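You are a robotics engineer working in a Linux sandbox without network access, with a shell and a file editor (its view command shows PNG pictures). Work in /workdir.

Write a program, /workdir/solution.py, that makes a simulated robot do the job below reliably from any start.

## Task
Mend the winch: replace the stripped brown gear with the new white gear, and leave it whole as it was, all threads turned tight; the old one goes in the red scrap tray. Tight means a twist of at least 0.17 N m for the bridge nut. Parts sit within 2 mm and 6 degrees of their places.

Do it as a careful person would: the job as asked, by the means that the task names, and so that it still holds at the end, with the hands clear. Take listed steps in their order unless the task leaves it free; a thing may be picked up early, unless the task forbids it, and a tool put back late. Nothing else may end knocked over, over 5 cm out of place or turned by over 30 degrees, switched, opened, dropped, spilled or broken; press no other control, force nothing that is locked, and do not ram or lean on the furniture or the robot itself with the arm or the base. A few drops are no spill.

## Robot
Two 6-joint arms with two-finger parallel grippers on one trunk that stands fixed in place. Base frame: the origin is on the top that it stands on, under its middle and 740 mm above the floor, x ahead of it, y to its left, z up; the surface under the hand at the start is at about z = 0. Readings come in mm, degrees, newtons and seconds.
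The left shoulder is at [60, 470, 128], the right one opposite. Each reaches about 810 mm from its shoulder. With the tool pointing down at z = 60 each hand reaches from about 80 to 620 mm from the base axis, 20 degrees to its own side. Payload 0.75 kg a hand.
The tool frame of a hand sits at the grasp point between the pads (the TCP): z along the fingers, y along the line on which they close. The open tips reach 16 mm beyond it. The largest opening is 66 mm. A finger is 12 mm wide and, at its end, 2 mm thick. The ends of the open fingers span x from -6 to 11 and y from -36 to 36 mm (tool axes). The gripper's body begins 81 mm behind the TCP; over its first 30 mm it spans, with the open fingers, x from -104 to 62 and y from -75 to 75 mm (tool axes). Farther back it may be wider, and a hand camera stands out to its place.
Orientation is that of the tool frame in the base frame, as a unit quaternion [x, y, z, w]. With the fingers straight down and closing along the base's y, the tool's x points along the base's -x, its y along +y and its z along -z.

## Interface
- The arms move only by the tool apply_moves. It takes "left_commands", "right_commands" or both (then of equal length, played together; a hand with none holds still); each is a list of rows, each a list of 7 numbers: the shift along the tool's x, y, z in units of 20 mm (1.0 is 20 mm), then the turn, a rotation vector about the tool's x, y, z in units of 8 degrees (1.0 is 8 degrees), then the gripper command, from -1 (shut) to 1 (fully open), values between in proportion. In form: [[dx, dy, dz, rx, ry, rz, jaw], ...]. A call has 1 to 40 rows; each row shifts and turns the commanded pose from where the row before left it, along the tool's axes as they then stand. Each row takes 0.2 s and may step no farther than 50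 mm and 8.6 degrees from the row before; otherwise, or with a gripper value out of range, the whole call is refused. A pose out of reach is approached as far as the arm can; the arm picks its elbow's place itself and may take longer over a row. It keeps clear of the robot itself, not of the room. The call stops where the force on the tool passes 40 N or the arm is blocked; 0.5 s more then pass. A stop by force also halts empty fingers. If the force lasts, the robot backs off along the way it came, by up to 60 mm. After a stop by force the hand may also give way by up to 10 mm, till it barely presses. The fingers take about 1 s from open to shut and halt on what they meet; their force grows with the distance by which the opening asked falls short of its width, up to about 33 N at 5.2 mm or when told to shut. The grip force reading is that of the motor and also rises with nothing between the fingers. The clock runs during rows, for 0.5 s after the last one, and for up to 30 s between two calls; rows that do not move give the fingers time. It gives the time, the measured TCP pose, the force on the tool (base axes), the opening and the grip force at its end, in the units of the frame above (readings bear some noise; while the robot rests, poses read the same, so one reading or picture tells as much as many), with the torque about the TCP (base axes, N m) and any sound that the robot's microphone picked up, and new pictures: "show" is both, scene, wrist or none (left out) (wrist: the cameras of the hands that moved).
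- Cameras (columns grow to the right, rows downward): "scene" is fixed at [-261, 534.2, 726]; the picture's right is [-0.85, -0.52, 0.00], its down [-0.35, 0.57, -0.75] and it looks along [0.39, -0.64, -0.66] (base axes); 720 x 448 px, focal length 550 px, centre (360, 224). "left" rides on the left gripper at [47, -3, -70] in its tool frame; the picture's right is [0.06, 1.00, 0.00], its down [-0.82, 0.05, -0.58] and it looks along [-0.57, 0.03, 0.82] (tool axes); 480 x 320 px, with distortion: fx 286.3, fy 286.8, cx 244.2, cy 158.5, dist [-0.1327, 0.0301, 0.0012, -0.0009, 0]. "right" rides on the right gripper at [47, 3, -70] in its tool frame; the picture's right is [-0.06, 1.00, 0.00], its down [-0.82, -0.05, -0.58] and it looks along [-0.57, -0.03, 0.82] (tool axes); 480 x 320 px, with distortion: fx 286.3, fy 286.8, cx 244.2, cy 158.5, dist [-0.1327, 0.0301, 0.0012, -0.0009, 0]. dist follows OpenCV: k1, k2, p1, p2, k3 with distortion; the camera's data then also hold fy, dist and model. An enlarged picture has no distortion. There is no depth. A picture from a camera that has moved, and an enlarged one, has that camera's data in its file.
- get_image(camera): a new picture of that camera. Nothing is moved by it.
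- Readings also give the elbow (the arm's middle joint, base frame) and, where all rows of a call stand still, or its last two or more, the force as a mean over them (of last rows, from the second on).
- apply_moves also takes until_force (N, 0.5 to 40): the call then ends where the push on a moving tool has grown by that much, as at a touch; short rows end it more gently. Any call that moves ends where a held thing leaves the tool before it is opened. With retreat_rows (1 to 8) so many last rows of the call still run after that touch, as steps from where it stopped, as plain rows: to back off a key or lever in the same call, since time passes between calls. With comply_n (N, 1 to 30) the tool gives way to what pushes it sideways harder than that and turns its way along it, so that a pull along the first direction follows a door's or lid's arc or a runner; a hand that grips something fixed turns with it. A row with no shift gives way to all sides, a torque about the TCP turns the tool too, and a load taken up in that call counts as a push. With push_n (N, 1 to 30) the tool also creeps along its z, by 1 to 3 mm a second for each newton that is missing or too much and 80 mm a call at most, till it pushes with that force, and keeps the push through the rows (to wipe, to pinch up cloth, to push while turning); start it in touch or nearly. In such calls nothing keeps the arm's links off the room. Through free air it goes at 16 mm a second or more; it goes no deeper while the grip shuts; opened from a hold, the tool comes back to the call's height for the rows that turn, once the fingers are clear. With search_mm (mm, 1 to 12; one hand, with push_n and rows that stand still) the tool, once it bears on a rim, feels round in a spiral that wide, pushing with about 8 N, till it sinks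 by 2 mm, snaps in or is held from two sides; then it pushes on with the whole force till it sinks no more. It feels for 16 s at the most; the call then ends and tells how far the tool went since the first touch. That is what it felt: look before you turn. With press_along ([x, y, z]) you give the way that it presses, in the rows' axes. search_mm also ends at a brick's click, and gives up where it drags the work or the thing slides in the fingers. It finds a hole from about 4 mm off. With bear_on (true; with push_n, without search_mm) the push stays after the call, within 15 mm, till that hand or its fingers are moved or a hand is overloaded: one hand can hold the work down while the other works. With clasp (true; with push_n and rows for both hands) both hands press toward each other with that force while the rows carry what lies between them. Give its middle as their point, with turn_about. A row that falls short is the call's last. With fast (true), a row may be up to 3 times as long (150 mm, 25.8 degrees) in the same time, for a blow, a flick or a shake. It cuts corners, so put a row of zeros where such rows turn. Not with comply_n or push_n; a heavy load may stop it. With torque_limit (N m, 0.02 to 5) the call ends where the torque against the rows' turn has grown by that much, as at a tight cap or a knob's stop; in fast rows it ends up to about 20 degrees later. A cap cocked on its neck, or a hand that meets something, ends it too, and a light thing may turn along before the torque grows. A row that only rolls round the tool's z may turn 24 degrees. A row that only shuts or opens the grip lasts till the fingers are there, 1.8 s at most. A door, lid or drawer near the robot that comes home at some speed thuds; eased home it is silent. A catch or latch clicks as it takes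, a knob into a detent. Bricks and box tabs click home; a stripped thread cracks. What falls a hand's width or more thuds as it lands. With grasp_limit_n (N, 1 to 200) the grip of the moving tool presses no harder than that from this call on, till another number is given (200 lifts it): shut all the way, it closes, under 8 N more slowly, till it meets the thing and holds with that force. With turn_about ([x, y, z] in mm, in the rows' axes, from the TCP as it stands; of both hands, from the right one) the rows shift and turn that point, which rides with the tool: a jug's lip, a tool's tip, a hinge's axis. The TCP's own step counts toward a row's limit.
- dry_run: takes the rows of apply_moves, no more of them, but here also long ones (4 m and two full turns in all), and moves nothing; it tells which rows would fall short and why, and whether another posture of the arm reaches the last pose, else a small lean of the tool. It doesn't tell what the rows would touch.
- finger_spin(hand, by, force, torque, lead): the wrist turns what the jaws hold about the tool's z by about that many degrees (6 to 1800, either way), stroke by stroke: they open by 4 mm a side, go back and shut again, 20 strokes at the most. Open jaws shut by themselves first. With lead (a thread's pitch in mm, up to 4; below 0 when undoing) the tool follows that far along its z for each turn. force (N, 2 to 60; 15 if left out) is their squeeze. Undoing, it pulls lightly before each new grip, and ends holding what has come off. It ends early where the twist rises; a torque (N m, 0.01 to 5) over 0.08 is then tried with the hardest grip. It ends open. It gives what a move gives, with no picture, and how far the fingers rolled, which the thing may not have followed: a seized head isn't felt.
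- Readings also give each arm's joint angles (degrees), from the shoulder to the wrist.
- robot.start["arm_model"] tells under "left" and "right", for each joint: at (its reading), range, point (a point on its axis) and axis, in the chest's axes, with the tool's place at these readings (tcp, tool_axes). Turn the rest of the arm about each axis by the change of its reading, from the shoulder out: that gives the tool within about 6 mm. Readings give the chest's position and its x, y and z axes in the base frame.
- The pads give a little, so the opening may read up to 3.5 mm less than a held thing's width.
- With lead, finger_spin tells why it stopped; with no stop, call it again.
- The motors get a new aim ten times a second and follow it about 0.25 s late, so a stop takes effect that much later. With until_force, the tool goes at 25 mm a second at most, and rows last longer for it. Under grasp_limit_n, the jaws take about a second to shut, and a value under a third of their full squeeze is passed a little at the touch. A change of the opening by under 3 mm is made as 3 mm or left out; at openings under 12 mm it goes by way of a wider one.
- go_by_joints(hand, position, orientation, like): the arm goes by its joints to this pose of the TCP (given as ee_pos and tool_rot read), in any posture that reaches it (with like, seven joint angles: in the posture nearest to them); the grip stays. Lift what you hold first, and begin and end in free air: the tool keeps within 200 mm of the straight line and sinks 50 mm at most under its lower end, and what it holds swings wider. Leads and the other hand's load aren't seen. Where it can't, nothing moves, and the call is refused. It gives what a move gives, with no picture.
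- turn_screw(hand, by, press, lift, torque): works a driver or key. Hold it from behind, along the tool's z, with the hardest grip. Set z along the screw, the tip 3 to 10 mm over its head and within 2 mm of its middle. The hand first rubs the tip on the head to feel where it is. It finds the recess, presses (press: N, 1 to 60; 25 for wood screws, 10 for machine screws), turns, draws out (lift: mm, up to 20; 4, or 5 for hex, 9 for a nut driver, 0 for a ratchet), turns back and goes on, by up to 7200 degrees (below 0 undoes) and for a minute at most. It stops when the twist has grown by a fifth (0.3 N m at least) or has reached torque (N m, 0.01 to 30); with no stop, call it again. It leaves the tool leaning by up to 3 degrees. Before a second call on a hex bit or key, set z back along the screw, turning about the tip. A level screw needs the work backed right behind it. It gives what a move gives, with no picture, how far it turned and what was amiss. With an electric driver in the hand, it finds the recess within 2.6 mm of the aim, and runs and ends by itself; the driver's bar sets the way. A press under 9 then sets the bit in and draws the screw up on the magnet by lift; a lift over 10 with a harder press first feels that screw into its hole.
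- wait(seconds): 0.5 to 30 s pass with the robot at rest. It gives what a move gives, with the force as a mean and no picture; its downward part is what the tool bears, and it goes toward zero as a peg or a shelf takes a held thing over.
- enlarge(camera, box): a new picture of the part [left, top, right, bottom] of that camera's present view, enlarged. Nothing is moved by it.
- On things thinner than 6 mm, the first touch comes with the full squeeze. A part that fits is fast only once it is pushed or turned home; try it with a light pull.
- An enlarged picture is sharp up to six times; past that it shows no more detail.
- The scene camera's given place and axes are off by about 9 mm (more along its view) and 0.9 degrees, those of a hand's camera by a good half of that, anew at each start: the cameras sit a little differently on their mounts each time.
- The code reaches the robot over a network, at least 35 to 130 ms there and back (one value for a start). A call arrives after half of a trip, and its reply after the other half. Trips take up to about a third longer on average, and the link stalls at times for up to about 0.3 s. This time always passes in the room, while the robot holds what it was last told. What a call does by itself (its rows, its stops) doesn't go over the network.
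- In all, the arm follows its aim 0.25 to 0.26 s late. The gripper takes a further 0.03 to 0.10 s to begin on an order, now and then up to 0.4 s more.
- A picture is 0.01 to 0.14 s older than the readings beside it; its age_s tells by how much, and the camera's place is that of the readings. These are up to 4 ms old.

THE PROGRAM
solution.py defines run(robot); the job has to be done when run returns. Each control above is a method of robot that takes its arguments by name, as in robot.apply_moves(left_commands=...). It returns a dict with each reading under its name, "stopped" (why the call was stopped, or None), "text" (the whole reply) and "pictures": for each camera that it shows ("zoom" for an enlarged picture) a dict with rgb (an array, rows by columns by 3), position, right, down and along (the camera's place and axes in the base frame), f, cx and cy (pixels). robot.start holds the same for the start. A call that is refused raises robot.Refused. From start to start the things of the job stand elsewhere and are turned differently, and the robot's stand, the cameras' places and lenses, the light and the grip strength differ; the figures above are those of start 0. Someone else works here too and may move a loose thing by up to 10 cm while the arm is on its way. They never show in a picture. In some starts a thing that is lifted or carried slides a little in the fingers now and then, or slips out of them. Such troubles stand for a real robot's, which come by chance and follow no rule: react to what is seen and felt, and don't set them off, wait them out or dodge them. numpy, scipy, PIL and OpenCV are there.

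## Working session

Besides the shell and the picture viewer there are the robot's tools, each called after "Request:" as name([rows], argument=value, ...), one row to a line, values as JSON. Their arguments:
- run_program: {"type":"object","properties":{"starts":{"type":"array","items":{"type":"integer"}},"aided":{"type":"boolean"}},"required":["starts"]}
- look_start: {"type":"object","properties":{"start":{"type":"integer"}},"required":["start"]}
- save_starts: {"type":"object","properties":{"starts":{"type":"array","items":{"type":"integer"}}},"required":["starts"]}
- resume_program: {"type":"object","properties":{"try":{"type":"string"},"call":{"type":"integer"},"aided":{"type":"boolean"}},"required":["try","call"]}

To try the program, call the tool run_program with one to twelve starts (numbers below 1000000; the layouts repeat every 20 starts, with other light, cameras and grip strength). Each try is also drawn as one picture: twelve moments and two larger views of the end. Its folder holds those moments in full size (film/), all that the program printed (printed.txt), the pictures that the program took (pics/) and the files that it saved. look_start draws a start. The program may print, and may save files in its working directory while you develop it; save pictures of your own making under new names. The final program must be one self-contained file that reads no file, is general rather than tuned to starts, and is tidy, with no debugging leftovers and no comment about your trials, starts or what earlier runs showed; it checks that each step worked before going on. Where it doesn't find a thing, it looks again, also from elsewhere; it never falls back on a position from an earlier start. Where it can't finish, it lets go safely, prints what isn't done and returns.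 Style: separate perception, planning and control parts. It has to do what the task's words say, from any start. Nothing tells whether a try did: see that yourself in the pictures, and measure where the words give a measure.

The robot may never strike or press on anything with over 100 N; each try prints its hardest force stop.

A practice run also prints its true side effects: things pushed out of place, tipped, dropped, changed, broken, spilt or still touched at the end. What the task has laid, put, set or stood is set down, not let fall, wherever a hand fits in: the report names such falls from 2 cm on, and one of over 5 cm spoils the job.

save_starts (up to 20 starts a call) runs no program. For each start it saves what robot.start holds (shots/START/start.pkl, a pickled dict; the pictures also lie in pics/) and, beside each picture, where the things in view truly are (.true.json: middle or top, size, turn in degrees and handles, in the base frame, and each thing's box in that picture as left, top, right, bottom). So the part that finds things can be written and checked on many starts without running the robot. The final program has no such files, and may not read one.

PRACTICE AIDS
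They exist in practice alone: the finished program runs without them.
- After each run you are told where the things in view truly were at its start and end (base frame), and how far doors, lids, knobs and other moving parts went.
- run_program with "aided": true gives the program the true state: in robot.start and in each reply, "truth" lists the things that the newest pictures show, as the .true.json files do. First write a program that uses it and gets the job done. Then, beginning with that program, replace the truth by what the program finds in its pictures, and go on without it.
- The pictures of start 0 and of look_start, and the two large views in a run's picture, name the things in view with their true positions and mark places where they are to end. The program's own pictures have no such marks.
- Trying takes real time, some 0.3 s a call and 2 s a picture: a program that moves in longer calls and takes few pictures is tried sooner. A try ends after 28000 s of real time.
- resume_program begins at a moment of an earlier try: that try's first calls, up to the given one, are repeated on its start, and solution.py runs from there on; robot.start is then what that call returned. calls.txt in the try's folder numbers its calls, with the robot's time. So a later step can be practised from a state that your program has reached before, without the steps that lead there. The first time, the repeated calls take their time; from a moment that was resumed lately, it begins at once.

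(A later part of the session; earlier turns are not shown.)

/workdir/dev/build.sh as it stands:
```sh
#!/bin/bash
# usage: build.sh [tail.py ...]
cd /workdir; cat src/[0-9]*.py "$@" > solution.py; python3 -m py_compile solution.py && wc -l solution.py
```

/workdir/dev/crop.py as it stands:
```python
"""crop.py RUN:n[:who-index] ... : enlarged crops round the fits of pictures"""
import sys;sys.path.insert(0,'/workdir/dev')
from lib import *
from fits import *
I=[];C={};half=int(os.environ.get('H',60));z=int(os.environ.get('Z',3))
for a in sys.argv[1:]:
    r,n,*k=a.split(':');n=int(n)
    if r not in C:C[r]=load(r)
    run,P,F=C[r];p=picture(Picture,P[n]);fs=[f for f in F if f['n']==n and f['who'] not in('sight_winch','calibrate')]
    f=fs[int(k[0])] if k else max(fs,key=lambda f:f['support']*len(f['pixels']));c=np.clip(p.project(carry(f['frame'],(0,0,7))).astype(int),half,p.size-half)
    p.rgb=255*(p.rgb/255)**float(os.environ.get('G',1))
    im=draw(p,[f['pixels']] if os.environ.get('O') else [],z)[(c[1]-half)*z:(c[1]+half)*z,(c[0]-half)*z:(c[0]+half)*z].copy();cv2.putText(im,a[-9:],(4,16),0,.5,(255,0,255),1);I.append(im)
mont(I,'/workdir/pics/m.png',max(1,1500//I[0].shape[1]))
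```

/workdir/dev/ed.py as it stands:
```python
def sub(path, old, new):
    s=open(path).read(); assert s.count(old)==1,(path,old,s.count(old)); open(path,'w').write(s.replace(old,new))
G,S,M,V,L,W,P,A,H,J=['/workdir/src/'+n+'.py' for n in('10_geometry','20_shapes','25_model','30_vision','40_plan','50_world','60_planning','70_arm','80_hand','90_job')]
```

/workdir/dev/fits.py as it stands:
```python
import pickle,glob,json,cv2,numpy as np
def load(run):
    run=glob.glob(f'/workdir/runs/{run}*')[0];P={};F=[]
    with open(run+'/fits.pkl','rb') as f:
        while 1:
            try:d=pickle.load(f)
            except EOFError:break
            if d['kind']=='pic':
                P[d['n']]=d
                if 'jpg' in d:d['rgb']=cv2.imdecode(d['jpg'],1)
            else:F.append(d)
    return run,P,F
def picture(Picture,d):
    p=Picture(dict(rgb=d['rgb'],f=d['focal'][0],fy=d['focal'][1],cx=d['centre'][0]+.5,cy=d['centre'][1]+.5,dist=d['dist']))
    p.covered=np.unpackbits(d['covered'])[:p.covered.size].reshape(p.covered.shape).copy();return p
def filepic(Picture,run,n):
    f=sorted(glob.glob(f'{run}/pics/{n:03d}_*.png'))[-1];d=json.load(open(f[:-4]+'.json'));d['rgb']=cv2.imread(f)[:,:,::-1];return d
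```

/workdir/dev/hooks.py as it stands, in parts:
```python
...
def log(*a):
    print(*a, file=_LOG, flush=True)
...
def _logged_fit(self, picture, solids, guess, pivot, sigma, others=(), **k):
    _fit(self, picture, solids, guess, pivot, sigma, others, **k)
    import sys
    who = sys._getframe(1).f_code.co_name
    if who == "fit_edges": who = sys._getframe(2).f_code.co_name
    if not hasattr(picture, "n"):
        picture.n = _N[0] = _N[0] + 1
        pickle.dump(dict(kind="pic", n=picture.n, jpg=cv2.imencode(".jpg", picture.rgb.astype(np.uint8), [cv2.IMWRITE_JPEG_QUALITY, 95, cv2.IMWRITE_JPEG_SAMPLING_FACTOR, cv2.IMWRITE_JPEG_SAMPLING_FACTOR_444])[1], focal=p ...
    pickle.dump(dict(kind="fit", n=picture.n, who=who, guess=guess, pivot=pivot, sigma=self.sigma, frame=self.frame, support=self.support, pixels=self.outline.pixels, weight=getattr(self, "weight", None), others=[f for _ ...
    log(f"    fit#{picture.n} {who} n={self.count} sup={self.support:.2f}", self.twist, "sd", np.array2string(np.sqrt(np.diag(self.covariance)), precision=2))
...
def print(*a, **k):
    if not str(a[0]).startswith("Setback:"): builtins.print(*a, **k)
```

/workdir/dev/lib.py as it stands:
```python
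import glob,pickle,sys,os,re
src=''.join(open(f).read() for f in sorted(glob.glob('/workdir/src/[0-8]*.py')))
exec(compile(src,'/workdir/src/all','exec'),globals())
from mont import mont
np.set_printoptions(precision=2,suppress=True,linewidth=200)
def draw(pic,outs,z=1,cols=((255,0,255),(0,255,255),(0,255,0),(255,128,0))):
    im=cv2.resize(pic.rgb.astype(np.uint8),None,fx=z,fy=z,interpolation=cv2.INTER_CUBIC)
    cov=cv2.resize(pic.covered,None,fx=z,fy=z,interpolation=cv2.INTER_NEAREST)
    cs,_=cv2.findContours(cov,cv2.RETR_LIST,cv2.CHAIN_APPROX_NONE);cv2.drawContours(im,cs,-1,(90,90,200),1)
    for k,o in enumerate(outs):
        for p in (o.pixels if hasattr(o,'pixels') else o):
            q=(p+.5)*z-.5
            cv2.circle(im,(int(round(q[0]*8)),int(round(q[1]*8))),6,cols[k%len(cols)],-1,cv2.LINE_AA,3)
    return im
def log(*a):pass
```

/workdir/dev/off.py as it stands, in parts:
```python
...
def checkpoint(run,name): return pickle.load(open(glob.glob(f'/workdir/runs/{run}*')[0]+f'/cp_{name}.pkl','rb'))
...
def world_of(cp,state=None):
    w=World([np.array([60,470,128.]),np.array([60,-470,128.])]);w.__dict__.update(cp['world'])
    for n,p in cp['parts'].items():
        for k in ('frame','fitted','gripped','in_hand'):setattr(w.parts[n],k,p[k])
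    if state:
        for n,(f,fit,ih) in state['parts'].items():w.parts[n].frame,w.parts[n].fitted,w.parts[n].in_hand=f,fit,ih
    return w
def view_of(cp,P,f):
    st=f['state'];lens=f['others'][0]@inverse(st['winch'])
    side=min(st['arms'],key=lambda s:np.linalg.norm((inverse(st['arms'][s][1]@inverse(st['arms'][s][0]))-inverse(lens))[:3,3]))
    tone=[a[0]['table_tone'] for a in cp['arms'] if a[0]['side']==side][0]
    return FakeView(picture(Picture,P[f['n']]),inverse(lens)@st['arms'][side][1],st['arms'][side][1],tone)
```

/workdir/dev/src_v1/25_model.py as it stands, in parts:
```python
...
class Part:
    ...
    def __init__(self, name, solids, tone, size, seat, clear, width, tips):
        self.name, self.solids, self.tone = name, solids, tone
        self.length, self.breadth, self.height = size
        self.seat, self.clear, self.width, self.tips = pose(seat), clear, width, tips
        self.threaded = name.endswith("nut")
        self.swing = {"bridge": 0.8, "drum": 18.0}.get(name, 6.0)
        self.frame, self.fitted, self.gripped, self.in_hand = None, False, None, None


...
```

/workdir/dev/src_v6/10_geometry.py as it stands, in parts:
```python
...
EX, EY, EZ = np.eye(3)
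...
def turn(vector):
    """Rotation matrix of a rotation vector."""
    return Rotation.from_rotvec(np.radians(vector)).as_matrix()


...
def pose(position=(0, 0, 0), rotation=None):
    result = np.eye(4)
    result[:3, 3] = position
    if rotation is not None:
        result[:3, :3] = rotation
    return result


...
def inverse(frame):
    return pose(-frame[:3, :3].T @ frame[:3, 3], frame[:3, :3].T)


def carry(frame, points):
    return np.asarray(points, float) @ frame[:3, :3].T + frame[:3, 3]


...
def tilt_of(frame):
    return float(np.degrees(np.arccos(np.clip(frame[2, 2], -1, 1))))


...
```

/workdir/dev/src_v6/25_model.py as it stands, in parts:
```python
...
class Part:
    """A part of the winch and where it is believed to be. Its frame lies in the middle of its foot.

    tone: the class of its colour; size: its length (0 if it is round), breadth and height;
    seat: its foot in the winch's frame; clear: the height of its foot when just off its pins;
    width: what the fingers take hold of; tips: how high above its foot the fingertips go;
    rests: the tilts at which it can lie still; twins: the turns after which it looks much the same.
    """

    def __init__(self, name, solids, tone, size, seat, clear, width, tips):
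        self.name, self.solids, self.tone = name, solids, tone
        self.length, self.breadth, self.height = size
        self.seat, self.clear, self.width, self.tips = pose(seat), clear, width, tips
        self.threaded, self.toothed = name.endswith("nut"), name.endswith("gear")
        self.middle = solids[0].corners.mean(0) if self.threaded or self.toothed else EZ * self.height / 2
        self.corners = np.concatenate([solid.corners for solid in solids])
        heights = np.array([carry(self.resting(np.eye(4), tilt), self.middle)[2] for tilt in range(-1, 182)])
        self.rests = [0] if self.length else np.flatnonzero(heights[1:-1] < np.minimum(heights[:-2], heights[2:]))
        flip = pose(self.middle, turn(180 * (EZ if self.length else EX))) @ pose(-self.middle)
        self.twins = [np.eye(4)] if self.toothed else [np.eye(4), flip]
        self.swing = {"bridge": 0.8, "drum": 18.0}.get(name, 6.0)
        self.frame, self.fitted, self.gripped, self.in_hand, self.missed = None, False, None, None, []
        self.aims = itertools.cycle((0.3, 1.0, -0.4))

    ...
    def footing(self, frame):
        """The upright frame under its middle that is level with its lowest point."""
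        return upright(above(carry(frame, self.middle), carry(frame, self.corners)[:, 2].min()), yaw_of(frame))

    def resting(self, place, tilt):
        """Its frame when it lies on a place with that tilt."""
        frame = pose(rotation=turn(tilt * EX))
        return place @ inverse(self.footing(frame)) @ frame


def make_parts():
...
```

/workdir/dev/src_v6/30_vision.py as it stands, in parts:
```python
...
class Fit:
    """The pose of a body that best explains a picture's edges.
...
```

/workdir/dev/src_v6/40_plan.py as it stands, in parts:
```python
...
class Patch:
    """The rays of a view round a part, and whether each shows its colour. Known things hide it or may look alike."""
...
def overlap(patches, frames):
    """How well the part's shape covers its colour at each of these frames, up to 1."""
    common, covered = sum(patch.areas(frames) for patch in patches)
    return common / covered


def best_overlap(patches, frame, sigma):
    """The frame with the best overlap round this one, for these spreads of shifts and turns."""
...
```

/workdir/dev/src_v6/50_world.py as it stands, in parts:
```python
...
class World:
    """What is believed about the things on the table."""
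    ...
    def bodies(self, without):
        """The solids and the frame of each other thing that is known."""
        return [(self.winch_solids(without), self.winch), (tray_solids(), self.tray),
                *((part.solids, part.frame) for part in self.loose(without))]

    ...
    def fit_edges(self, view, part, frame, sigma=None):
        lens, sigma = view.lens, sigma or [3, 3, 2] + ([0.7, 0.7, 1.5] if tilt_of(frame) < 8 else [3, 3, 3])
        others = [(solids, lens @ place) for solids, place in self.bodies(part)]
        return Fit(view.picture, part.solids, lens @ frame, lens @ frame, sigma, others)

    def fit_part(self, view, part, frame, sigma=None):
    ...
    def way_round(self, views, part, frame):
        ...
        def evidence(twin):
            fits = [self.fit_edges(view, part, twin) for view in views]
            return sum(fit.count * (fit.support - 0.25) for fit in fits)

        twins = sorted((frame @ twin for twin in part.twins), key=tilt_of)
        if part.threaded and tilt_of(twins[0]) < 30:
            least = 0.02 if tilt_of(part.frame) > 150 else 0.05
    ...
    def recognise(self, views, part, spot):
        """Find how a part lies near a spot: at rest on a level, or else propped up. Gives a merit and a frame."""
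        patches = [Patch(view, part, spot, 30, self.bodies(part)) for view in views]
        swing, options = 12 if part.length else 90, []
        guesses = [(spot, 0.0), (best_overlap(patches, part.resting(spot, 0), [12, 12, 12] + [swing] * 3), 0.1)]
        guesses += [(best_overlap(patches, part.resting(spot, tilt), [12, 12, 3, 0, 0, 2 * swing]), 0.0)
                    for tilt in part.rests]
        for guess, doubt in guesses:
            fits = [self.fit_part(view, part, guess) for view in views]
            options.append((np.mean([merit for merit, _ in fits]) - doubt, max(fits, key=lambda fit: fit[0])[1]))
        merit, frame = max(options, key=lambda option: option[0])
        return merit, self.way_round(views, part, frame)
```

```bash
cd /workdir; cat > dev/rec2.py <<'E'
"""benchmark of World.recognise on logged cases"""
import sys,time,re;sys.path.insert(0,'/workdir/dev')
from off import *
NAMES={'drum':['winch drum'],'far nut':['bridge nut0','bridge nut1'],'near nut':['bridge nut0','bridge nut1'],'bridge':['bearing bridge'],'red gear':['red gear'],'green gear':['green gear'],'brown gear':['stripped brown gear'],'white gear':['white gear']}
def cases(run):
    T={};ns=[];out=[];pend=[]
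    for l in open(f'/workdir/runs/{run}/log.txt'):
        m=re.match(r'\s+TRUTH (.*) \[(.*)\] (\S+) (\S+)',l)
        if m:T[m[1]]=(np.array(eval(m[2])),float(m[4]) if m[4]!='None' else 0)
        m=re.match(r'\s+fit#(\d+) fit_part',l)
        if m:ns.append(int(m[1]))
        m=re.match(r'\s+fallen (\D+) (\d) (\S+) \[(.*?)\]',l)
        if m:
            k=int(m[2]);out.append(dict(run=run,name=m[1],ns=sorted(set(ns[-k:])),merit=float(m[3]),truth=[T[n] for n in NAMES[m[1]] if n in T]))
    return out
def collect(run):
    C=cases(run)
    if not C:return []
    _,P,F=load(run);cp=checkpoint(run,'survey');out=[]
    for c in C:
        fs=[[f for f in F if f['n']==n and f['who']=='fit_part'][0] for n in c['ns']]
        c.update(fs=fs,P={n:{k:v for k,v in P[n].items() if k!='jpg'} for n in c['ns']},cp=cp);out.append(c)
    return out
def setup(c):
    V=[view_of(c['cp'],c['P'],f) for f in c['fs']];f=c['fs'][0];w=world_of(c['cp'],f['state']);part=w.parts[c['name']];part.fitted=False
    return w,V,part,inverse(V[0].lens)@f['guess']
def judge(c,part,fr):
    mid=carry(fr,EZ*part.height/2);d=[(np.linalg.norm((mid-t)*[1,1,2]),abs(tilt_of(fr)-tl),tl) for t,tl in c['truth']]
    return min(d,default=(999,0,0))
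if __name__=='__main__':
    from multiprocessing import Pool
    runs=[r.split('/')[-1] for p in ('033','034','035','036','037','039','040') for r in sorted(glob.glob(f'/workdir/runs/{p}*')) if os.path.exists(r+'/cp_survey.pkl')]
    C=sum(Pool(2).map(collect,runs),[]);pickle.dump(C,open('/tmp/rec_cases.pkl','wb'))
    import collections;print(len(C),collections.Counter(c['name'] for c in C))
E
time python3 dev/rec2.py; ls -la /tmp/rec_cases.pkl
```

```text
588 Counter({'far nut': 284, 'bridge': 105, 'white gear': 71, 'near nut': 52, 'green gear': 31, 'red gear': 23, 'drum': 19, 'brown gear': 3})
-rw-r--r-- 1 agent agent 823937638 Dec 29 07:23 /tmp/rec_cases.pkl
real	0m7.490s
user	0m9.739s
sys	0m3.080s
```

```bash
cd /workdir; cat > dev/rec3.py <<'E'
import sys;sys.path.insert(0,'/workdir/dev')
from rec2 import *
C=pickle.load(open('/tmp/rec_cases.pkl','rb'))
def fp(w,view,part,frame,search):
    lens,sigma=view.lens,[3,3,2]+([0.7,0.7,1.5] if tilt_of(frame)<8 else [3,3,3])
    others=[(s,lens@p) for s,p in w.bodies(part)]
    fit=Fit(view.picture,part.solids,lens@frame,lens@frame,sigma,others,search=search);fr=inverse(lens)@fit.frame
    col=overlap([Patch(view,part,fr,12,w.bodies(part))],fr[None])[0]
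    return dict(merit=fit.support*min(1,fit.count/30)+.4*min(col,.8),frame=fr,sup=fit.support,n=fit.count,col=col)
def work(i):
    c=C[i];w,V,part,spot=setup(c)
    if not any(np.linalg.norm((t-spot[:3,3])[:2])<45 for t,_ in c['truth']):return None
    patches=[Patch(v,part,spot,30,w.bodies(part)) for v in V];swing=12 if part.length else 90
    G=[spot,best_overlap(patches,part.resting(spot,0),[12,12,12]+[swing]*3)]+[best_overlap(patches,part.resting(spot,t),[12,12,3,0,0,2*swing]) for t in part.rests]
    if part.toothed:G.append(G[1]@pose(part.middle,turn(180*EX))@pose(-part.middle))
    O=[]
    for g in G:
        a=[fp(w,v,part,g,True) for v in V];b=[fp(w,v,part,g,False) for v in V];best=max(a+b,key=lambda f:f['merit'])['frame'];d=[fp(w,v,part,best,False) for v in V]
        for f in a+b+d:f['judge']=judge(c,part,f['frame'])
        O.append(dict(a=a,b=b,d=d,iou=overlap(patches,g[None])[0]))
    return dict(run=c['run'],name=c['name'],ns=c['ns'],O=O,i=i)
from multiprocessing import Pool
idx=[i for i,c in enumerate(C) if 'gear' in c['name'] or c['name']=='drum']
R=[r for r in Pool(2).map(work,idx,1) if r];pickle.dump(R,open('/tmp/rec_res.pkl','wb'));print(len(R))
E
time python3 dev/rec3.py
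```

```text
137
real	7m37.412s
user	13m45.755s
sys	1m17.473s
```

```bash
cd /workdir; cat > dev/rec4.py <<'E'
import pickle,numpy as np,sys
R=pickle.load(open('/tmp/rec_res.pkl','rb'))
def ev(keys,twin,score,show=False):
    ok=0;bad=[]
    for r in R:
        opts=[]
        for k,o in enumerate(r['O']):
            istwin='gear' in r['name'] and k==len(r['O'])-1
            if istwin and not twin:continue
            fits=[max((o[x][v] for x in keys),key=lambda f:f['merit']) for v in range(len(o['a']))]
            opts.append((score(fits,o)-0.1*(k==1 or istwin),max(fits,key=lambda f:f['merit']),k))
        s,f,k=max(opts,key=lambda o:o[0]);d,dt,tl=f['judge']
        if r['name']=='drum':dt=min(dt,abs(180-dt),abs(dt-abs(180-2*tl)))
        good=dt<20 and d<26
        ok+=good
        if not good:bad.append(f"{r['run'][:3]}:{r['run'][-3:]} {r['name'][:5]} {r['ns'][0]} k{k} s{s:.2f} d{d:.0f} dt{dt:.0f} true{tl:.0f}")
    print(keys,twin,ok,'of',len(R))
    if show:print(*bad,sep='\n')
mean=lambda fs,o:np.mean([f['merit'] for f in fs])
if __name__=='__main__':
    ev('a',0,mean,1)
    for keys in ('ab','ad','abd'):
        for t in (0,1):ev(keys,t,mean)
    for w in (0.0005,0.001,0.002):
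        print(w)
        for keys in ('a','ad','abd'):
            for t in (0,1):ev(keys,t,lambda fs,o:np.mean([f['merit']+w*f['n']*(f['sup']-.25) for f in fs]))
E
python3 dev/rec4.py
```

```text
a 0 120 of 137
033:144 white 10 k1 s1.17 d60 dt176 true0
035:144 white 10 k1 s1.17 d66 dt175 true0
036:151 brown 68 k4 s0.99 d15 dt127 true0
037:163 green 188 k5 s0.99 d21 dt180 true0
039:160 green 154 k3 s1.12 d9 dt23 true62
039:160 green 194 k4 s1.19 d40 dt74 true55
039:160 green 198 k4 s1.22 d39 dt74 true55
039:160 green 202 k4 s1.20 d39 dt72 true55
039:160 green 206 k4 s1.19 d39 dt73 true55
039:160 green 210 k4 s1.18 d39 dt74 true55
039:160 green 214 k4 s1.17 d39 dt74 true55
039:160 green 218 k4 s1.19 d41 dt75 true55
039:165 white 310 k1 s1.01 d73 dt178 true0
040:175 white 10 k1 s1.15 d64 dt177 true0
040:178 green 79 k5 s0.94 d9 dt173 true0
040:178 green 85 k5 s0.99 d12 dt175 true0
040:183 white 10 k1 s1.15 d69 dt176 true0
ab 0 123 of 137
ab 1 71 of 137
ad 0 121 of 137
ad 1 69 of 137
abd 0 121 of 137
abd 1 69 of 137
0.0005
a 0 121 of 137
a 1 78 of 137
ad 0 123 of 137
ad 1 79 of 137
abd 0 124 of 137
abd 1 82 of 137
0.001
a 0 123 of 137
a 1 89 of 137
ad 0 124 of 137
ad 1 94 of 137
abd 0 124 of 137
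abd 1 95 of 137
0.002
a 0 128 of 137
a 1 114 of 137
ad 0 129 of 137
ad 1 116 of 137
abd 0 129 of 137
abd 1 116 of 137
```

```bash
cd /workdir; for r in 040_start175 040_start183 035_start144; do grep -m1 -B18 "fallen white" runs/$r/log.txt | grep -E "merit|fallen" | sed -E 's/ +/ /g' | cut -c1-90| tail -19 | tr '\n' '|' ; echo; grep -m2 "grasp white" runs/$r/log.txt; done; grep -h "fallen white" runs/04*/log.txt runs/036*/log.txt | sed -E 's/ +/ /g' | awk '{print $NF}' | tr '\n' ' '
```

```text
 merit white gear 0.67 [ 188.1 -258.8 24.5] 92.9 -31| merit white gear 0.59 [ 194.1 -263.1 24.3] 90.6 -32| merit white gear 1.01 [ 179.2 -275.1 24.5] 128.1 168| merit white gear 0.7 [ 180.8 -277.4 20.2] 123.5 168| merit white gear 1.04 [ 188.8 -277. 21.8] 128.9 176| merit white gear 0.89 [ 178.5 -273.2 32. ] 170.1 -83| merit white gear 0.87 [ 176.5 -266.7 32.3] 170.5 -84| merit white gear 0.91 [ 185.5 -277.4 30.9] 169.8 -83| fallen white gear 3 1.12 [ 186. -267.5 -2.1] [ -0. -0. 100.] 0.2|
   grasp white gear [58.1  0.   0. ] [ 0  0 24] 36.0 0.1
 merit white gear 0.73 [ 273.1 -259.6 18.8] 91.3 -54| merit white gear 0.65 [ 265.5 -254.6 19.1] 87.3 -53| merit white gear 1.02 [ 256.8 -269. 20.5] 129.0 151| merit white gear 1.09 [ 264.1 -272.7 20.8] 128.7 160| merit white gear 0.68 [ 257.3 -272. 17.4] 124.0 151| merit white gear 0.93 [ 255.4 -267.7 28.6] 171.2 29| merit white gear 1.0 [ 260.8 -272.3 28.1] 170.2 29| merit white gear 0.87 [ 255.5 -261.4 28.4] 169.7 29| fallen white gear 3 1.12 [ 263.9 -263.1 -2.7] [ -0. 0. 100.] 0.3|
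   grasp white gear [45.4  0.   0. ] [ 0  0 24] 36.0 0.1
 merit white gear 0.52 [ 357.1 -343. 30.8] 87.6 -83| merit white gear 0.52 [ 357.3 -350. 29.2] 86.1 -81| merit white gear 0.95 [ 346.8 -350.1 25.1] 126.2 125| merit white gear 0.82 [ 341.5 -347.1 18.3] 126.4 125| merit white gear 1.0 [ 349.6 -355.8 25.1] 128.0 132| merit white gear 0.83 [ 344.4 -346. 34.4] 169.2 -93| merit white gear 0.87 [ 342.4 -344. 34.3] 169.9 -93| merit white gear 0.84 [ 346.6 -353.2 33.5] 170.2 -92| fallen white gear 3 1.17 [ 354. -345.5 7.7] [ -7. 5. -100.] 174.9|
0.5 0.3 117.7 0.6 0.2 0.9 0.8 0.7 1.3 0.4 3.7 0.7 0.8 0.7 0.1 0.3 0.1 0.6 0.3 0.6 0.6 0.7 0.5 0.2 0.6 0.5 0.3 0.6 0.1 1.0 0.4 0.7 0.8 0.5 
```

```bash
cd /workdir; cat > dev/rec5.py <<'E'
import sys;sys.path.insert(0,'/workdir/dev')
from off import *
from rec4 import *
PP=make_parts()
for r in R:
    for o in r['O']:
        for k in 'abd':
            for f in o[k]:f['low']=PP[r['name']].footing(f['frame'])[2,3]
for w in (0,0.001,0.002,0.003):
    for keys in ('a','ab','ad'):
        for t in (0,1):
            print(w,end=' ');ev(keys,t,lambda fs,o:np.mean([f['merit']+w*f['n']*(f['sup']-.25)-0.02*max(-f['low']-5,0) for f in fs]),show=(w,keys,t) in((0.001,'ab',1),(0.002,'a',1)))
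E
python3 dev/rec5.py
```

```text
0 a 0 125 of 137
0 a 1 125 of 137
0 ab 0 128 of 137
0 ab 1 128 of 137
0 ad 0 128 of 137
0 ad 1 128 of 137
0.001 a 0 126 of 137
0.001 a 1 126 of 137
0.001 ab 0 128 of 137
0.001 ab 1 128 of 137
037:163 green 188 k5 s1.03 d21 dt180 true0
039:160 green 154 k3 s1.18 d9 dt23 true62
039:160 green 194 k4 s1.24 d40 dt74 true55
039:160 green 198 k4 s1.26 d39 dt74 true55
039:160 green 202 k4 s1.24 d39 dt72 true55
039:160 green 206 k4 s1.25 d39 dt73 true55
039:160 green 210 k4 s1.22 d39 dt74 true55
039:160 green 214 k4 s1.24 d39 dt74 true55
039:160 green 218 k4 s1.24 d41 dt75 true55
0.001 ad 0 128 of 137
0.001 ad 1 128 of 137
0.002 a 0 128 of 137
0.002 a 1 128 of 137
039:160 green 154 k3 s1.23 d9 dt23 true62
039:160 green 194 k4 s1.28 d40 dt74 true55
039:160 green 198 k4 s1.30 d39 dt74 true55
039:160 green 202 k4 s1.29 d39 dt72 true55
039:160 green 206 k4 s1.27 d39 dt73 true55
039:160 green 210 k4 s1.26 d39 dt74 true55
039:160 green 214 k4 s1.25 d39 dt74 true55
039:160 green 218 k4 s1.28 d41 dt75 true55
040:178 green 85 k5 s1.06 d12 dt175 true0
0.002 ab 0 129 of 137
0.002 ab 1 129 of 137
0.002 ad 0 129 of 137
0.002 ad 1 129 of 137
0.003 a 0 129 of 137
0.003 a 1 129 of 137
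0.003 ab 0 130 of 137
0.003 ab 1 130 of 137
0.003 ad 0 129 of 137
0.003 ad 1 129 of 137
```

```bash
cd /workdir; python3 - <<'E'
import pickle,numpy as np
np.set_printoptions(precision=2,suppress=True,linewidth=200)
R=pickle.load(open('/tmp/rec_res.pkl','rb'))
for r in R:
    if r['run']=='039_start160' and r['ns'][0] in (194,):
        for k,o in enumerate(r['O']):
            f=max(o['a'],key=lambda f:f['merit']);print(k,round(o['iou'],2),[(round(f['sup'],2),f['n'],round(f['col'],2)) for f in o['a']],f['frame'][:3,3],f['frame'][:3,2])
E
H=70 Z=3 O=1 python3 dev/crop.py 039_start160:194 039_start160:195 039_start160:196
```

```text
0 0.58 [(0.63, 134, np.float32(0.5)), (0.5, 131, np.float32(0.67)), (0.66, 134, np.float32(0.49))] [348.2  -95.55  -4.15] [ 0.01 -0.    1.  ]
1 0.88 [(0.76, 138, np.float32(0.83)), (0.82, 115, np.float32(0.87)), (0.78, 118, np.float32(0.86))] [342.1  -98.84  25.84] [-0.78 -0.01  0.63]
2 0.66 [(0.66, 134, np.float32(0.51)), (0.53, 129, np.float32(0.67)), (0.65, 133, np.float32(0.58))] [ 350.02 -101.      0.91] [-0.01 -0.    1.  ]
3 0.72 [(0.57, 121, np.float32(0.73)), (0.5, 101, np.float32(0.64)), (0.56, 123, np.float32(0.72))] [ 349.93 -100.5    30.25] [-0.99  0.11  0.09]
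4 0.85 [(0.81, 75, np.float32(0.84)), (0.84, 57, np.float32(0.85)), (0.96, 75, np.float32(0.86))] [ 340.73 -100.39   27.51] [ 0.78  0.01 -0.63]
5 0.82 [(0.63, 75, np.float32(0.64)), (0.66, 56, np.float32(0.84)), (0.67, 75, np.float32(0.75))] [341.27 -97.89  26.77] [ 0.02 -0.   -1.  ]
6 0.87 [(0.87, 75, np.float32(0.83)), (0.82, 56, np.float32(0.85)), (0.93, 75, np.float32(0.86))] [ 340.2  -100.42   28.22] [ 0.77  0.04 -0.64]
```

View /workdir/pics/m.png

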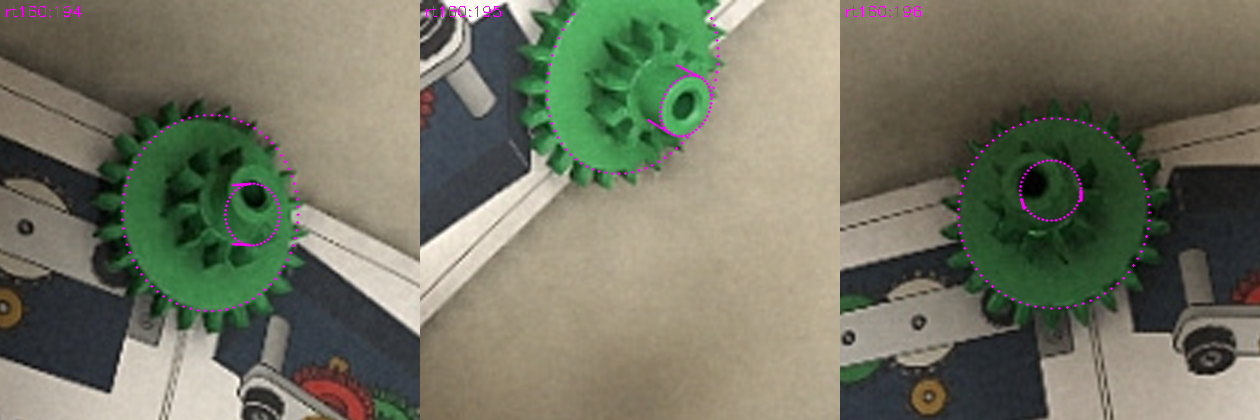

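```bash
cd /workdir; cat > dev/rec6.py <<'E'
import sys;sys.path.insert(0,'/workdir/dev')
from rec2 import *
C=pickle.load(open('/tmp/rec_cases.pkl','rb'));R=pickle.load(open('/tmp/rec_res.pkl','rb'))
def work(r):
    if 'gear' not in r['name']:return
    c=C[r['i']];w,V,part,spot=setup(c);opts=[]
    for k,o in enumerate(r['O'][:-1]):
        fits=[max((o[x][v] for x in 'ab'),key=lambda f:f['merit']) for v in range(len(o['a']))];best=max(fits,key=lambda f:f['merit'])
        opts.append((np.mean([f['merit'] for f in fits])-.1*(k==1)-.02*max(-part.footing(best['frame'])[2,3]-5,0),best))
    f=max(opts,key=lambda o:o[0])[1];fr=f['frame'];tw=fr@pose(part.middle,turn(180*EX))@pose(-part.middle)
    if part.footing(tw)[2,3]<-8:return
    E=[[(x.count,x.support) for x in (max((Fit(v.picture,part.solids,v.lens@t,v.lens@t,[3,3,2,3,3,3],[(s,v.lens@p) for s,p in w.bodies(part)],s) for s in (1,0)),key=lambda x:x.support) for v in V)] for t in (fr,tw)]
    return f"{r['run'][:3]}:{r['run'][-3:]} {r['name'][:5]} {r['ns'][0]} mine {tilt_of(fr):.0f} true {f['judge'][2]:.0f} twinlow {part.footing(tw)[2,3]:.0f} "+' | '.join(' '.join(f'{sum(n*(s-b) for n,s in e):.0f}' for e in E) for b in (.25,.4,.5))
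from multiprocessing import Pool
print(*[o for o in Pool(2).map(work,R,1) if o],sep='\n')
E
python3 dev/rec6.py
```

```text
037:160 red g 131 mine 127 true 127 twinlow 2 211 98 | 159 36 | 124 -4
037:163 green 188 mine 180 true 0 twinlow 30 76 136 | 42 73 | 19 32
039:160 green 154 mine 85 true 62 twinlow 7 160 127 | 118 80 | 89 49
039:160 green 167 mine 57 true 59 twinlow 4 208 126 | 156 84 | 122 56
039:160 green 194 mine 129 true 55 twinlow 1 132 231 | 101 173 | 80 134
039:160 green 198 mine 129 true 55 twinlow 2 127 223 | 98 169 | 79 134
039:160 green 202 mine 127 true 55 twinlow 1 135 239 | 104 181 | 84 142
039:160 green 206 mine 128 true 55 twinlow 2 126 227 | 96 174 | 77 138
039:160 green 210 mine 129 true 55 twinlow 2 123 230 | 94 174 | 75 136
039:160 green 214 mine 129 true 55 twinlow 2 125 226 | 97 170 | 78 132
039:160 green 218 mine 130 true 55 twinlow 1 133 198 | 102 142 | 81 105
039:165 green 220 mine 139 true 136 twinlow 5 128 102 | 94 40 | 72 -1
039:165 green 227 mine 138 true 136 twinlow 5 130 92 | 96 30 | 74 -11
039:165 green 235 mine 139 true 136 twinlow 5 123 96 | 89 35 | 66 -5
039:165 green 246 mine 137 true 136 twinlow -1 141 86 | 101 28 | 74 -10
039:165 white 327 mine 126 true 125 twinlow 1 248 40 | 191 -21 | 154 -61
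039:171 red g 177 mine 123 true 127 twinlow 1 134 110 | 97 44 | 72 -0
039:171 white 267 mine 126 true 125 twinlow 1 236 65 | 182 2 | 146 -40
039:171 white 288 mine 126 true 125 twinlow -0 238 48 | 183 -13 | 146 -54
039:172 red g 108 mine 126 true 126 twinlow 1 148 90 | 108 25 | 82 -19
039:172 red g 112 mine 126 true 126 twinlow 2 156 86 | 117 24 | 91 -18
039:172 red g 123 mine 126 true 125 twinlow 1 196 72 | 145 11 | 112 -30
039:172 red g 143 mine 127 true 127 twinlow 4 200 80 | 148 17 | 114 -25
039:172 green 177 mine 138 true 136 twinlow -0 130 108 | 94 49 | 70 9
039:172 green 223 mine 136 true 136 twinlow 0 186 65 | 140 10 | 109 -26
039:172 white 297 mine 124 true 125 twinlow 1 151 86 | 112 22 | 86 -21
```

```bash
cd /workdir; cat > /tmp/e5.py <<'E'
import sys;sys.path.insert(0,'/workdir/dev')
from ed import *
sub(M,'''        flip = pose(self.middle, turn(180 * (EZ if self.length else EX))) @ pose(-self.middle)
        self.twins = [np.eye(4)] if self.toothed else [np.eye(4), flip]
''','''        self.flip = pose(self.middle, turn(180 * (EZ if self.length else EX))) @ pose(-self.middle)
''')
sub(M,"twins: the turns after which it looks much the same.","flip: the turn after which it looks much the same.")
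sub(M,'''        self.threaded, self.toothed = name.endswith("nut"), name.endswith("gear")
        self.middle = solids[0].corners.mean(0) if self.threaded or self.toothed else EZ * self.height / 2
''','''        self.threaded = name.endswith("nut")
        self.middle = solids[0].corners.mean(0) if name.endswith(("nut", "gear")) else EZ * self.height / 2
''')
sub(M,'''    def resting(self, place, tilt):''','''    def sunk(self, frame):
        """How much deeper it would lie in the table than an error of sight explains."""
        return max(-self.footing(frame)[2, 3] - 6, 0)

    def resting(self, place, tilt):''')
sub(W,'''        return Fit(view.picture, part.solids, lens @ frame, lens @ frame, sigma, others)
''','''        return max((Fit(view.picture, part.solids, lens @ frame, lens @ frame, sigma, others, search)
                    for search in (True, False)), key=lambda fit: fit.support)
''')
sub(W,'''            return sum(fit.count * (fit.support - 0.25) for fit in fits)

        twins = sorted((frame @ twin for twin in part.twins), key=tilt_of)
''','''            return sum(fit.count * (fit.support - 0.25 - 0.02 * part.sunk(twin)) for fit in fits)

        twins = sorted([frame, frame @ part.flip], key=tilt_of)
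''')
sub(W,'''            options.append((np.mean([merit for merit, _ in fits]) - doubt, max(fits, key=lambda fit: fit[0])[1]))
''','''            frame = max(fits, key=lambda fit: fit[0])[1]
            options.append((np.mean([merit for merit, _ in fits]) - doubt - 0.02 * part.sunk(frame), frame))
''')
E
python3 /tmp/e5.py; grep -n "toothed\|twins" src/*; cat > dev/rec7.py <<'E'
import sys;sys.path.insert(0,'/workdir/dev')
from rec2 import *
C=pickle.load(open('/tmp/rec_cases.pkl','rb'))
def work(i):
    c=C[i];w,V,part,spot=setup(c);there=any(np.linalg.norm((t-spot[:3,3])[:2])<45 for t,_ in c['truth'])
    if not there and i%4:return
    t=time.time();m,fr=w.recognise(V,part,spot);d,dt,tl=judge(c,part,fr)
    if part.length:dt=min(dt,abs(180-dt))
    return dict(run=c['run'],name=c['name'],n=c['ns'][0],there=there,old=c['merit'],m=m,d=d,dt=dt,tl=tl,t=time.time()-t,z=fr[2,3])
from multiprocessing import Pool
R=[o for o in Pool(2).map(work,range(len(C)),1) if o];pickle.dump(R,open('/tmp/rec7.pkl','wb'))
print(len(R),np.mean([r['t'] for r in R]))
for r in R:
    if (r['there'] and (r['m']<.83 or r['dt']>20 or r['d']>26)) or (not r['there'] and r['m']>.78):print(r['run'][:3],r['run'][-3:],r['name'],r['n'],'T' if r['there'] else 'F',f"old {r['old']:.2f} new {r['m']:.2f} d{r['d']:.0f} dt{r['dt']:.0f} true{r['tl']:.0f}")
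E
timeout 3000 python3 dev/rec7.py > /tmp/rec7.txt 2>&1; cat /tmp/rec7.txt
```

```text
src/50_world.py:166:        twins = sorted([frame, frame @ part.flip], key=tilt_of)
src/50_world.py:167:        if part.threaded and tilt_of(twins[0]) < 30:
src/50_world.py:169:            return twins[int(max(collar_shade(view, twins[1]) for view in views) > least)]
src/50_world.py:170:        return max(twins, key=evidence)
Still running in the background as job /tmp/bash_jobs.1000/25242f2a5859 (pid 7079).
```

```bash
cd /workdir; sed -i 's/sigma, others, search)$/sigma, others, search=search)/' src/50_world.py; grep -n "search=search" src/50_world.py; sed -i 's/if who == "fit_edges": who = sys._getframe(2).f_code.co_name/if who == "<genexpr>" and sys._getframe(2).f_code.co_name == "fit_edges": who = sys._getframe(3).f_code.co_name/' dev/hooks.py; grep -n "genexpr" dev/hooks.py
```

```text
148:        return max((Fit(view.picture, part.solids, lens @ frame, lens @ frame, sigma, others, search=search)
23:    if who == "<genexpr>" and sys._getframe(2).f_code.co_name == "fit_edges": who = sys._getframe(3).f_code.co_name
```

```bash
cd /workdir; wc -l /tmp/rec7.txt; head -70 /tmp/rec7.txt
```

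```text
93 /tmp/rec7.txt
368 9.06113772223825
033 144 far nut 120 T old 0.60 new 0.60 d147 dt87 true0
033 144 far nut 126 F old 1.24 new 1.24 d261 dt34 true35
033 144 far nut 134 F old 1.24 new 1.24 d260 dt34 true35
033 145 far nut 39 T old 0.58 new 0.60 d147 dt88 true0
033 145 far nut 53 T old 0.53 new 0.55 d159 dt5 true0
033 145 far nut 56 T old 0.45 new 0.43 d90 dt85 true0
033 145 far nut 77 T old 0.55 new 0.58 d157 dt0 true0
033 145 far nut 102 T old 0.63 new 0.61 d142 dt85 true0
033 145 far nut 105 T old 0.45 new 0.42 d96 dt83 true0
033 145 far nut 119 T old 0.57 new 0.56 d155 dt0 true0
033 145 far nut 140 T old 0.64 new 0.70 d150 dt180 true0
033 145 far nut 147 T old 0.58 new 0.62 d141 dt86 true0
033 145 far nut 150 T old 0.42 new 0.39 d103 dt0 true0
033 145 far nut 176 T old 0.61 new 0.68 d142 dt86 true0
033 145 far nut 197 T old 0.59 new 0.65 d143 dt85 true0
033 145 far nut 200 T old 0.44 new 0.44 d95 dt180 true0
033 145 far nut 230 T old 0.57 new 0.58 d157 dt179 true0
033 145 far nut 261 T old 0.59 new 0.61 d141 dt85 true0
033 145 far nut 265 T old 0.60 new 0.60 d154 dt0 true0
033 145 far nut 289 T old 0.60 new 0.61 d157 dt0 true0
033 145 far nut 292 T old 0.45 new 0.40 d89 dt91 true0
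033 145 far nut 345 T old 0.54 new 0.56 d142 dt86 true0
033 145 far nut 355 T old 0.54 new 0.63 d143 dt88 true0
033 145 far nut 358 T old 0.46 new 0.41 d90 dt88 true0
033 145 far nut 362 T old 0.59 new 0.54 d144 dt88 true0
033 145 far nut 383 T old 0.58 new 0.60 d155 dt0 true0
033 145 far nut 414 T old 0.60 new 0.62 d158 dt0 true0
033 145 far nut 417 T old 0.41 new 0.43 d87 dt91 true0
033 145 far nut 442 T old 0.60 new 0.59 d145 dt90 true0
033 145 far nut 450 T old 0.58 new 0.60 d155 dt0 true0
033 145 far nut 496 T old 0.62 new 0.63 d157 dt0 true0
033 145 far nut 499 T old 0.46 new 0.42 d97 dt90 true0
033 145 far nut 528 T old 0.56 new 0.55 d146 dt89 true0
033 145 far nut 542 T old 0.58 new 0.58 d154 dt0 true0
033 145 far nut 545 T old 0.41 new 0.39 d80 dt129 true0
033 145 far nut 566 T old 0.61 new 0.63 d154 dt0 true0
033 145 far nut 570 T old 0.57 new 0.58 d143 dt91 true0
033 145 far nut 591 T old 0.60 new 0.61 d160 dt5 true0
033 145 far nut 594 T old 0.48 new 0.46 d92 dt180 true0
033 146 far nut 70 T old 0.38 new 0.37 d106 dt0 true0
033 146 far nut 74 T old 0.38 new 0.39 d117 dt3 true0
033 146 far nut 81 T old 0.42 new 0.41 d104 dt0 true0
033 146 far nut 103 T old 0.39 new 0.38 d110 dt1 true0
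033 146 far nut 106 T old 0.26 new 0.38 d95 dt89 true0
033 146 far nut 110 T old 0.54 new 0.56 d153 dt180 true0
033 146 far nut 126 T old 0.21 new 0.34 d167 dt0 true0
033 146 far nut 130 T old 0.33 new 0.42 d106 dt0 true0
033 146 far nut 145 T old 0.34 new 0.33 d106 dt0 true0
033 146 far nut 149 T old 0.49 new 0.52 d139 dt92 true0
033 146 far nut 159 T old 0.42 new 0.43 d104 dt0 true0
033 146 far nut 166 T old 0.94 new 0.64 d42 dt128 true0
033 146 far nut 174 T old 0.91 new 0.60 d43 dt128 true0
033 146 far nut 181 T old 0.64 new 0.38 d13 dt88 true0
033 146 far nut 191 T old 0.41 new 0.42 d109 dt0 true0
033 146 far nut 197 T old 0.22 new 0.42 d142 dt88 true0
033 146 far nut 205 T old 0.95 new 0.55 d36 dt41 true0
033 146 far nut 213 T old 0.93 new 0.40 d39 dt2 true0
033 146 far nut 223 T old 0.90 new 0.54 d40 dt141 true0
033 146 far nut 230 T old 0.96 new 0.46 d40 dt37 true0
033 146 far nut 237 T old 0.96 new 0.32 d30 dt1 true0
033 147 far nut 30 F old 1.19 new 1.19 d278 dt180 true0
033 147 far nut 78 F old 1.08 new 1.08 d273 dt144 true35
033 147 far nut 94 F old 1.08 new 1.08 d270 dt144 true35
035 146 far nut 39 T old 0.64 new 0.61 d139 dt90 true0
035 146 far nut 136 T old 0.61 new 0.52 d163 dt5 true0
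035 146 far nut 184 T old 0.59 new 0.63 d137 dt87 true0
035 146 far nut 198 T old 0.47 new 0.49 d161 dt0 true0
035 146 far nut 218 F old 1.27 new 1.26 d240 dt141 true39
037 161 bridge 119 T old 0.55 new 0.56 d26 dt90 true90
```

```bash
cd /workdir; python3 - <<'E'
import pickle,numpy as np
R=pickle.load(open('/tmp/rec7.pkl','rb'))
for r in R:
    acc_old,acc_new=r['old']>.83,r['m']>.83
    wrong=r['dt']>20 or r['d']>26
    if r['run'][:3]>='036' and (acc_old!=acc_new or (acc_new and wrong)):print(r['run'][:3],r['run'][-3:],r['name'],r['n'],'T' if r['there'] else 'F',f"old {r['old']:.2f} new {r['m']:.2f} d{r['d']:.0f} dt{r['dt']:.0f} true{r['tl']:.0f}")
g=[r for r in R if ('gear' in r['name'] or r['name']=='drum') and r['there']]
print(len(g),sum(r['m']>.83 and r['dt']<=20 and r['d']<=26 for r in g))
E
```

```text
037 163 near nut 74 F old 1.21 new 1.20 d266 dt179 true1
037 163 green gear 188 T old 0.97 new 0.99 d62 dt0 true0
037 164 white gear 299 F old 1.06 new 1.06 d321 dt0 true0
039 160 green gear 154 T old 1.08 new 1.12 d9 dt23 true62
039 170 near nut 73 T old 1.25 new 1.25 d257 dt179 true1
137 135
```

```bash
cd /workdir; for f in runs/03[16]*/log.txt runs/040*/log.txt; do d=$(grep "TRUTH winch drum" $f | tail -1 | sed -E 's/.*\] //'); r=$(grep "TRUTH red gear" $f | tail -1 | sed -E 's/.*\] //'); echo -n "$d/$r | "; done; echo; cat > /tmp/unused.py <<'E'
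import ast,re,collections
s=open('/workdir/solution.py').read();t=ast.parse(s)
names=set()
for n in ast.walk(t):
    if isinstance(n,(ast.FunctionDef,ast.ClassDef)):names.add(n.name)
    if isinstance(n,ast.Name) and isinstance(n.ctx,ast.Store):names.add(n.id)
    if isinstance(n,ast.Attribute) and isinstance(n.ctx,ast.Store):names.add(n.attr)
    if isinstance(n,ast.arg):names.add(n.arg)
loads=collections.Counter()
for n in ast.walk(t):
    if isinstance(n,ast.Name) and isinstance(n.ctx,ast.Load):loads[n.id]+=1
    if isinstance(n,ast.Attribute) and isinstance(n.ctx,ast.Load):loads[n.attr]+=1
print('unused',[n for n in names if not loads[n]])
for f in ast.walk(t):
    if isinstance(f,ast.FunctionDef):
        st={n.id for n in ast.walk(f) if isinstance(n,ast.Name) and isinstance(n.ctx,ast.Store)}|{a.arg for a in f.args.args}
        ld={n.id for n in ast.walk(f) if isinstance(n,ast.Name) and isinstance(n.ctx,ast.Load)}
        u=st-ld-{'_','self'}
        if u:print(f.name,u)
for c in ast.walk(t):
    if isinstance(c,ast.ClassDef):
        for n in ast.walk(c):
            if isinstance(n,ast.Attribute) and isinstance(n.ctx,ast.Store) and len(re.findall(r'\.'+n.attr+r'\b',s))<2:print('attr',c.name,n.attr)
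for i,l in enumerate(s.split('\n')):
    if len(l)>120:print('long',i+1,len(l),l.strip()[:50])
E
dev/build.sh; python3 /tmp/unused.py; sed -n 1,60p src/30_vision.py
```

```text
-90.0 0/-91.0 0 | -90.0 0/-89.0 0 | -31.0 0/-93.0 0 | -90.0 0/-90.0 0 | -22.0 0/-87.0 0 | -92.0 0/-92.0 0 | -90.0 0/-90.0 0 | -91.0 0/-91.0 0 | -90.0 0/-90.0 0 | -90.0 0/-91.0 0 | -90.0 0/-91.0 0 | -96.0 0/-93.0 0 | -91.0 0/-92.0 0 | -73.0 0/-73.0 0 | -90.0 0/-91.0 0 | -90.0 0/-90.0 0 | -91.0 0/-95.0 0 | -71.0 0/-71.0 0 | -91.0 0/-91.0 0 | -90.0 0/-90.0 0 | -90.0 0/-90.0 0 | -90.0 0/-91.0 0 | -92.0 0/-91.0 0 | -91.0 0/-91.0 0 | -73.0 0/-78.0 0 | -90.0 0/-90.0 0 | -73.0 0/-73.0 0 | -90.0 0/-86.0 0 | -90.0 0/-90.0 0 | -109.0 0/-107.0 0 | -90.0 0/-90.0 0 | -90.0 0/-90.0 0 | -91.0 0/-89.0 0 | -92.0 0/-90.0 0 | -90.0 0/-90.0 0 | -90.0 0/-90.0 0 | 
1971 solution.py
unused ['_', 'EY', 'scale', '__init__']
edges {'eye'}
attr Outline scale
attr Outline owner
attr Fit outline
attr Fit weight
attr Fit misfit
long 1837 121 return self.use(both[0] if both else min(self.arms

# ============================================================================
# Perception: pictures, and the fitting of shapes to their edges
# ============================================================================

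def camera_pose(data):
    axes = np.c_[data["right"], data["down"], data["along"]]
    return pose(data["position"], Rotation.from_matrix(axes).as_matrix())


class Picture:
    """A picture with its lens. Points are given in the camera's frame."""

    def __init__(self, data):
        self.rgb = np.asarray(data["rgb"]).astype(np.float32)
        self.smooth = cv2.GaussianBlur(self.rgb, (0, 0), 0.7)
        self.size = np.array(self.rgb.shape[1::-1])
        self.focal = np.array([data["f"], data.get("fy", data["f"])], float)
        self.centre = np.array([data["cx"], data["cy"]], float) - 0.5
        self.distortion = np.array(data.get("dist", np.zeros(5)), float)
        self.covered = np.zeros(self.rgb.shape[:2], np.uint8)

    def project(self, points):
        plane = points[..., :2] / np.maximum(points[..., 2:], 1.0)
        x, y = plane[..., 0], plane[..., 1]
        k1, k2, p1, p2, k3 = self.distortion
        r2 = np.minimum(x * x + y * y, 2.0)
        gain = 1 + r2 * (k1 + r2 * (k2 + r2 * k3))
        bent = np.stack([x * gain + 2 * p1 * x * y + p2 * (r2 + 2 * x * x),
                         y * gain + p1 * (r2 + 2 * y * y) + 2 * p2 * x * y], -1)
        return bent * self.focal + self.centre

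    def rays(self, pixels):
        pixels = np.asarray(pixels, float)
        rays = np.concatenate([(pixels - self.centre) / self.focal, np.ones_like(pixels[..., :1])], -1)
        if self.distortion.any():
            for _ in range(8):
                rays[..., :2] += (pixels - self.project(rays)) / self.focal
        return unit(rays)

    def shows(self, pixels, margin=2):
        """Which pixels lie in the picture and are not covered by the fingers."""
        inside = ((pixels >= margin) & (pixels <= self.size - 1 - margin)).all(-1)
        index = np.clip(np.rint(pixels), 0, self.size - 1).astype(int)
        return inside & (self.covered[index[..., 1], index[..., 0]] == 0)

    def cover(self, lumps):
        """Mark as covered what lies behind these convex lumps."""
        for lump in lumps:
            a, b = np.triu_indices(len(lump), 1)
            points = (lump[a] + np.linspace(0, 1, 12)[:, None, None] * (lump[b] - lump[a])).reshape(-1, 3)
            points = points[(points[:, 2] > 8) & (np.linalg.norm(points[:, :2], axis=1) < 1.4 * points[:, 2])]
            if len(points) > 2:
                cv2.fillConvexPoly(self.covered, cv2.convexHull(np.rint(self.project(points)).astype(np.int32)), 1)
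        self.covered = cv2.dilate(self.covered, np.ones((5, 5), np.uint8))

    def sample(self, pixels, image=None):
        """Values at a two-dimensional array of pixels."""
        image = self.smooth if image is None else image
        return cv2.remap(image, pixels.astype(np.float32), None, cv2.INTER_LINEAR, borderMode=cv2.BORDER_REPLICATE)
```

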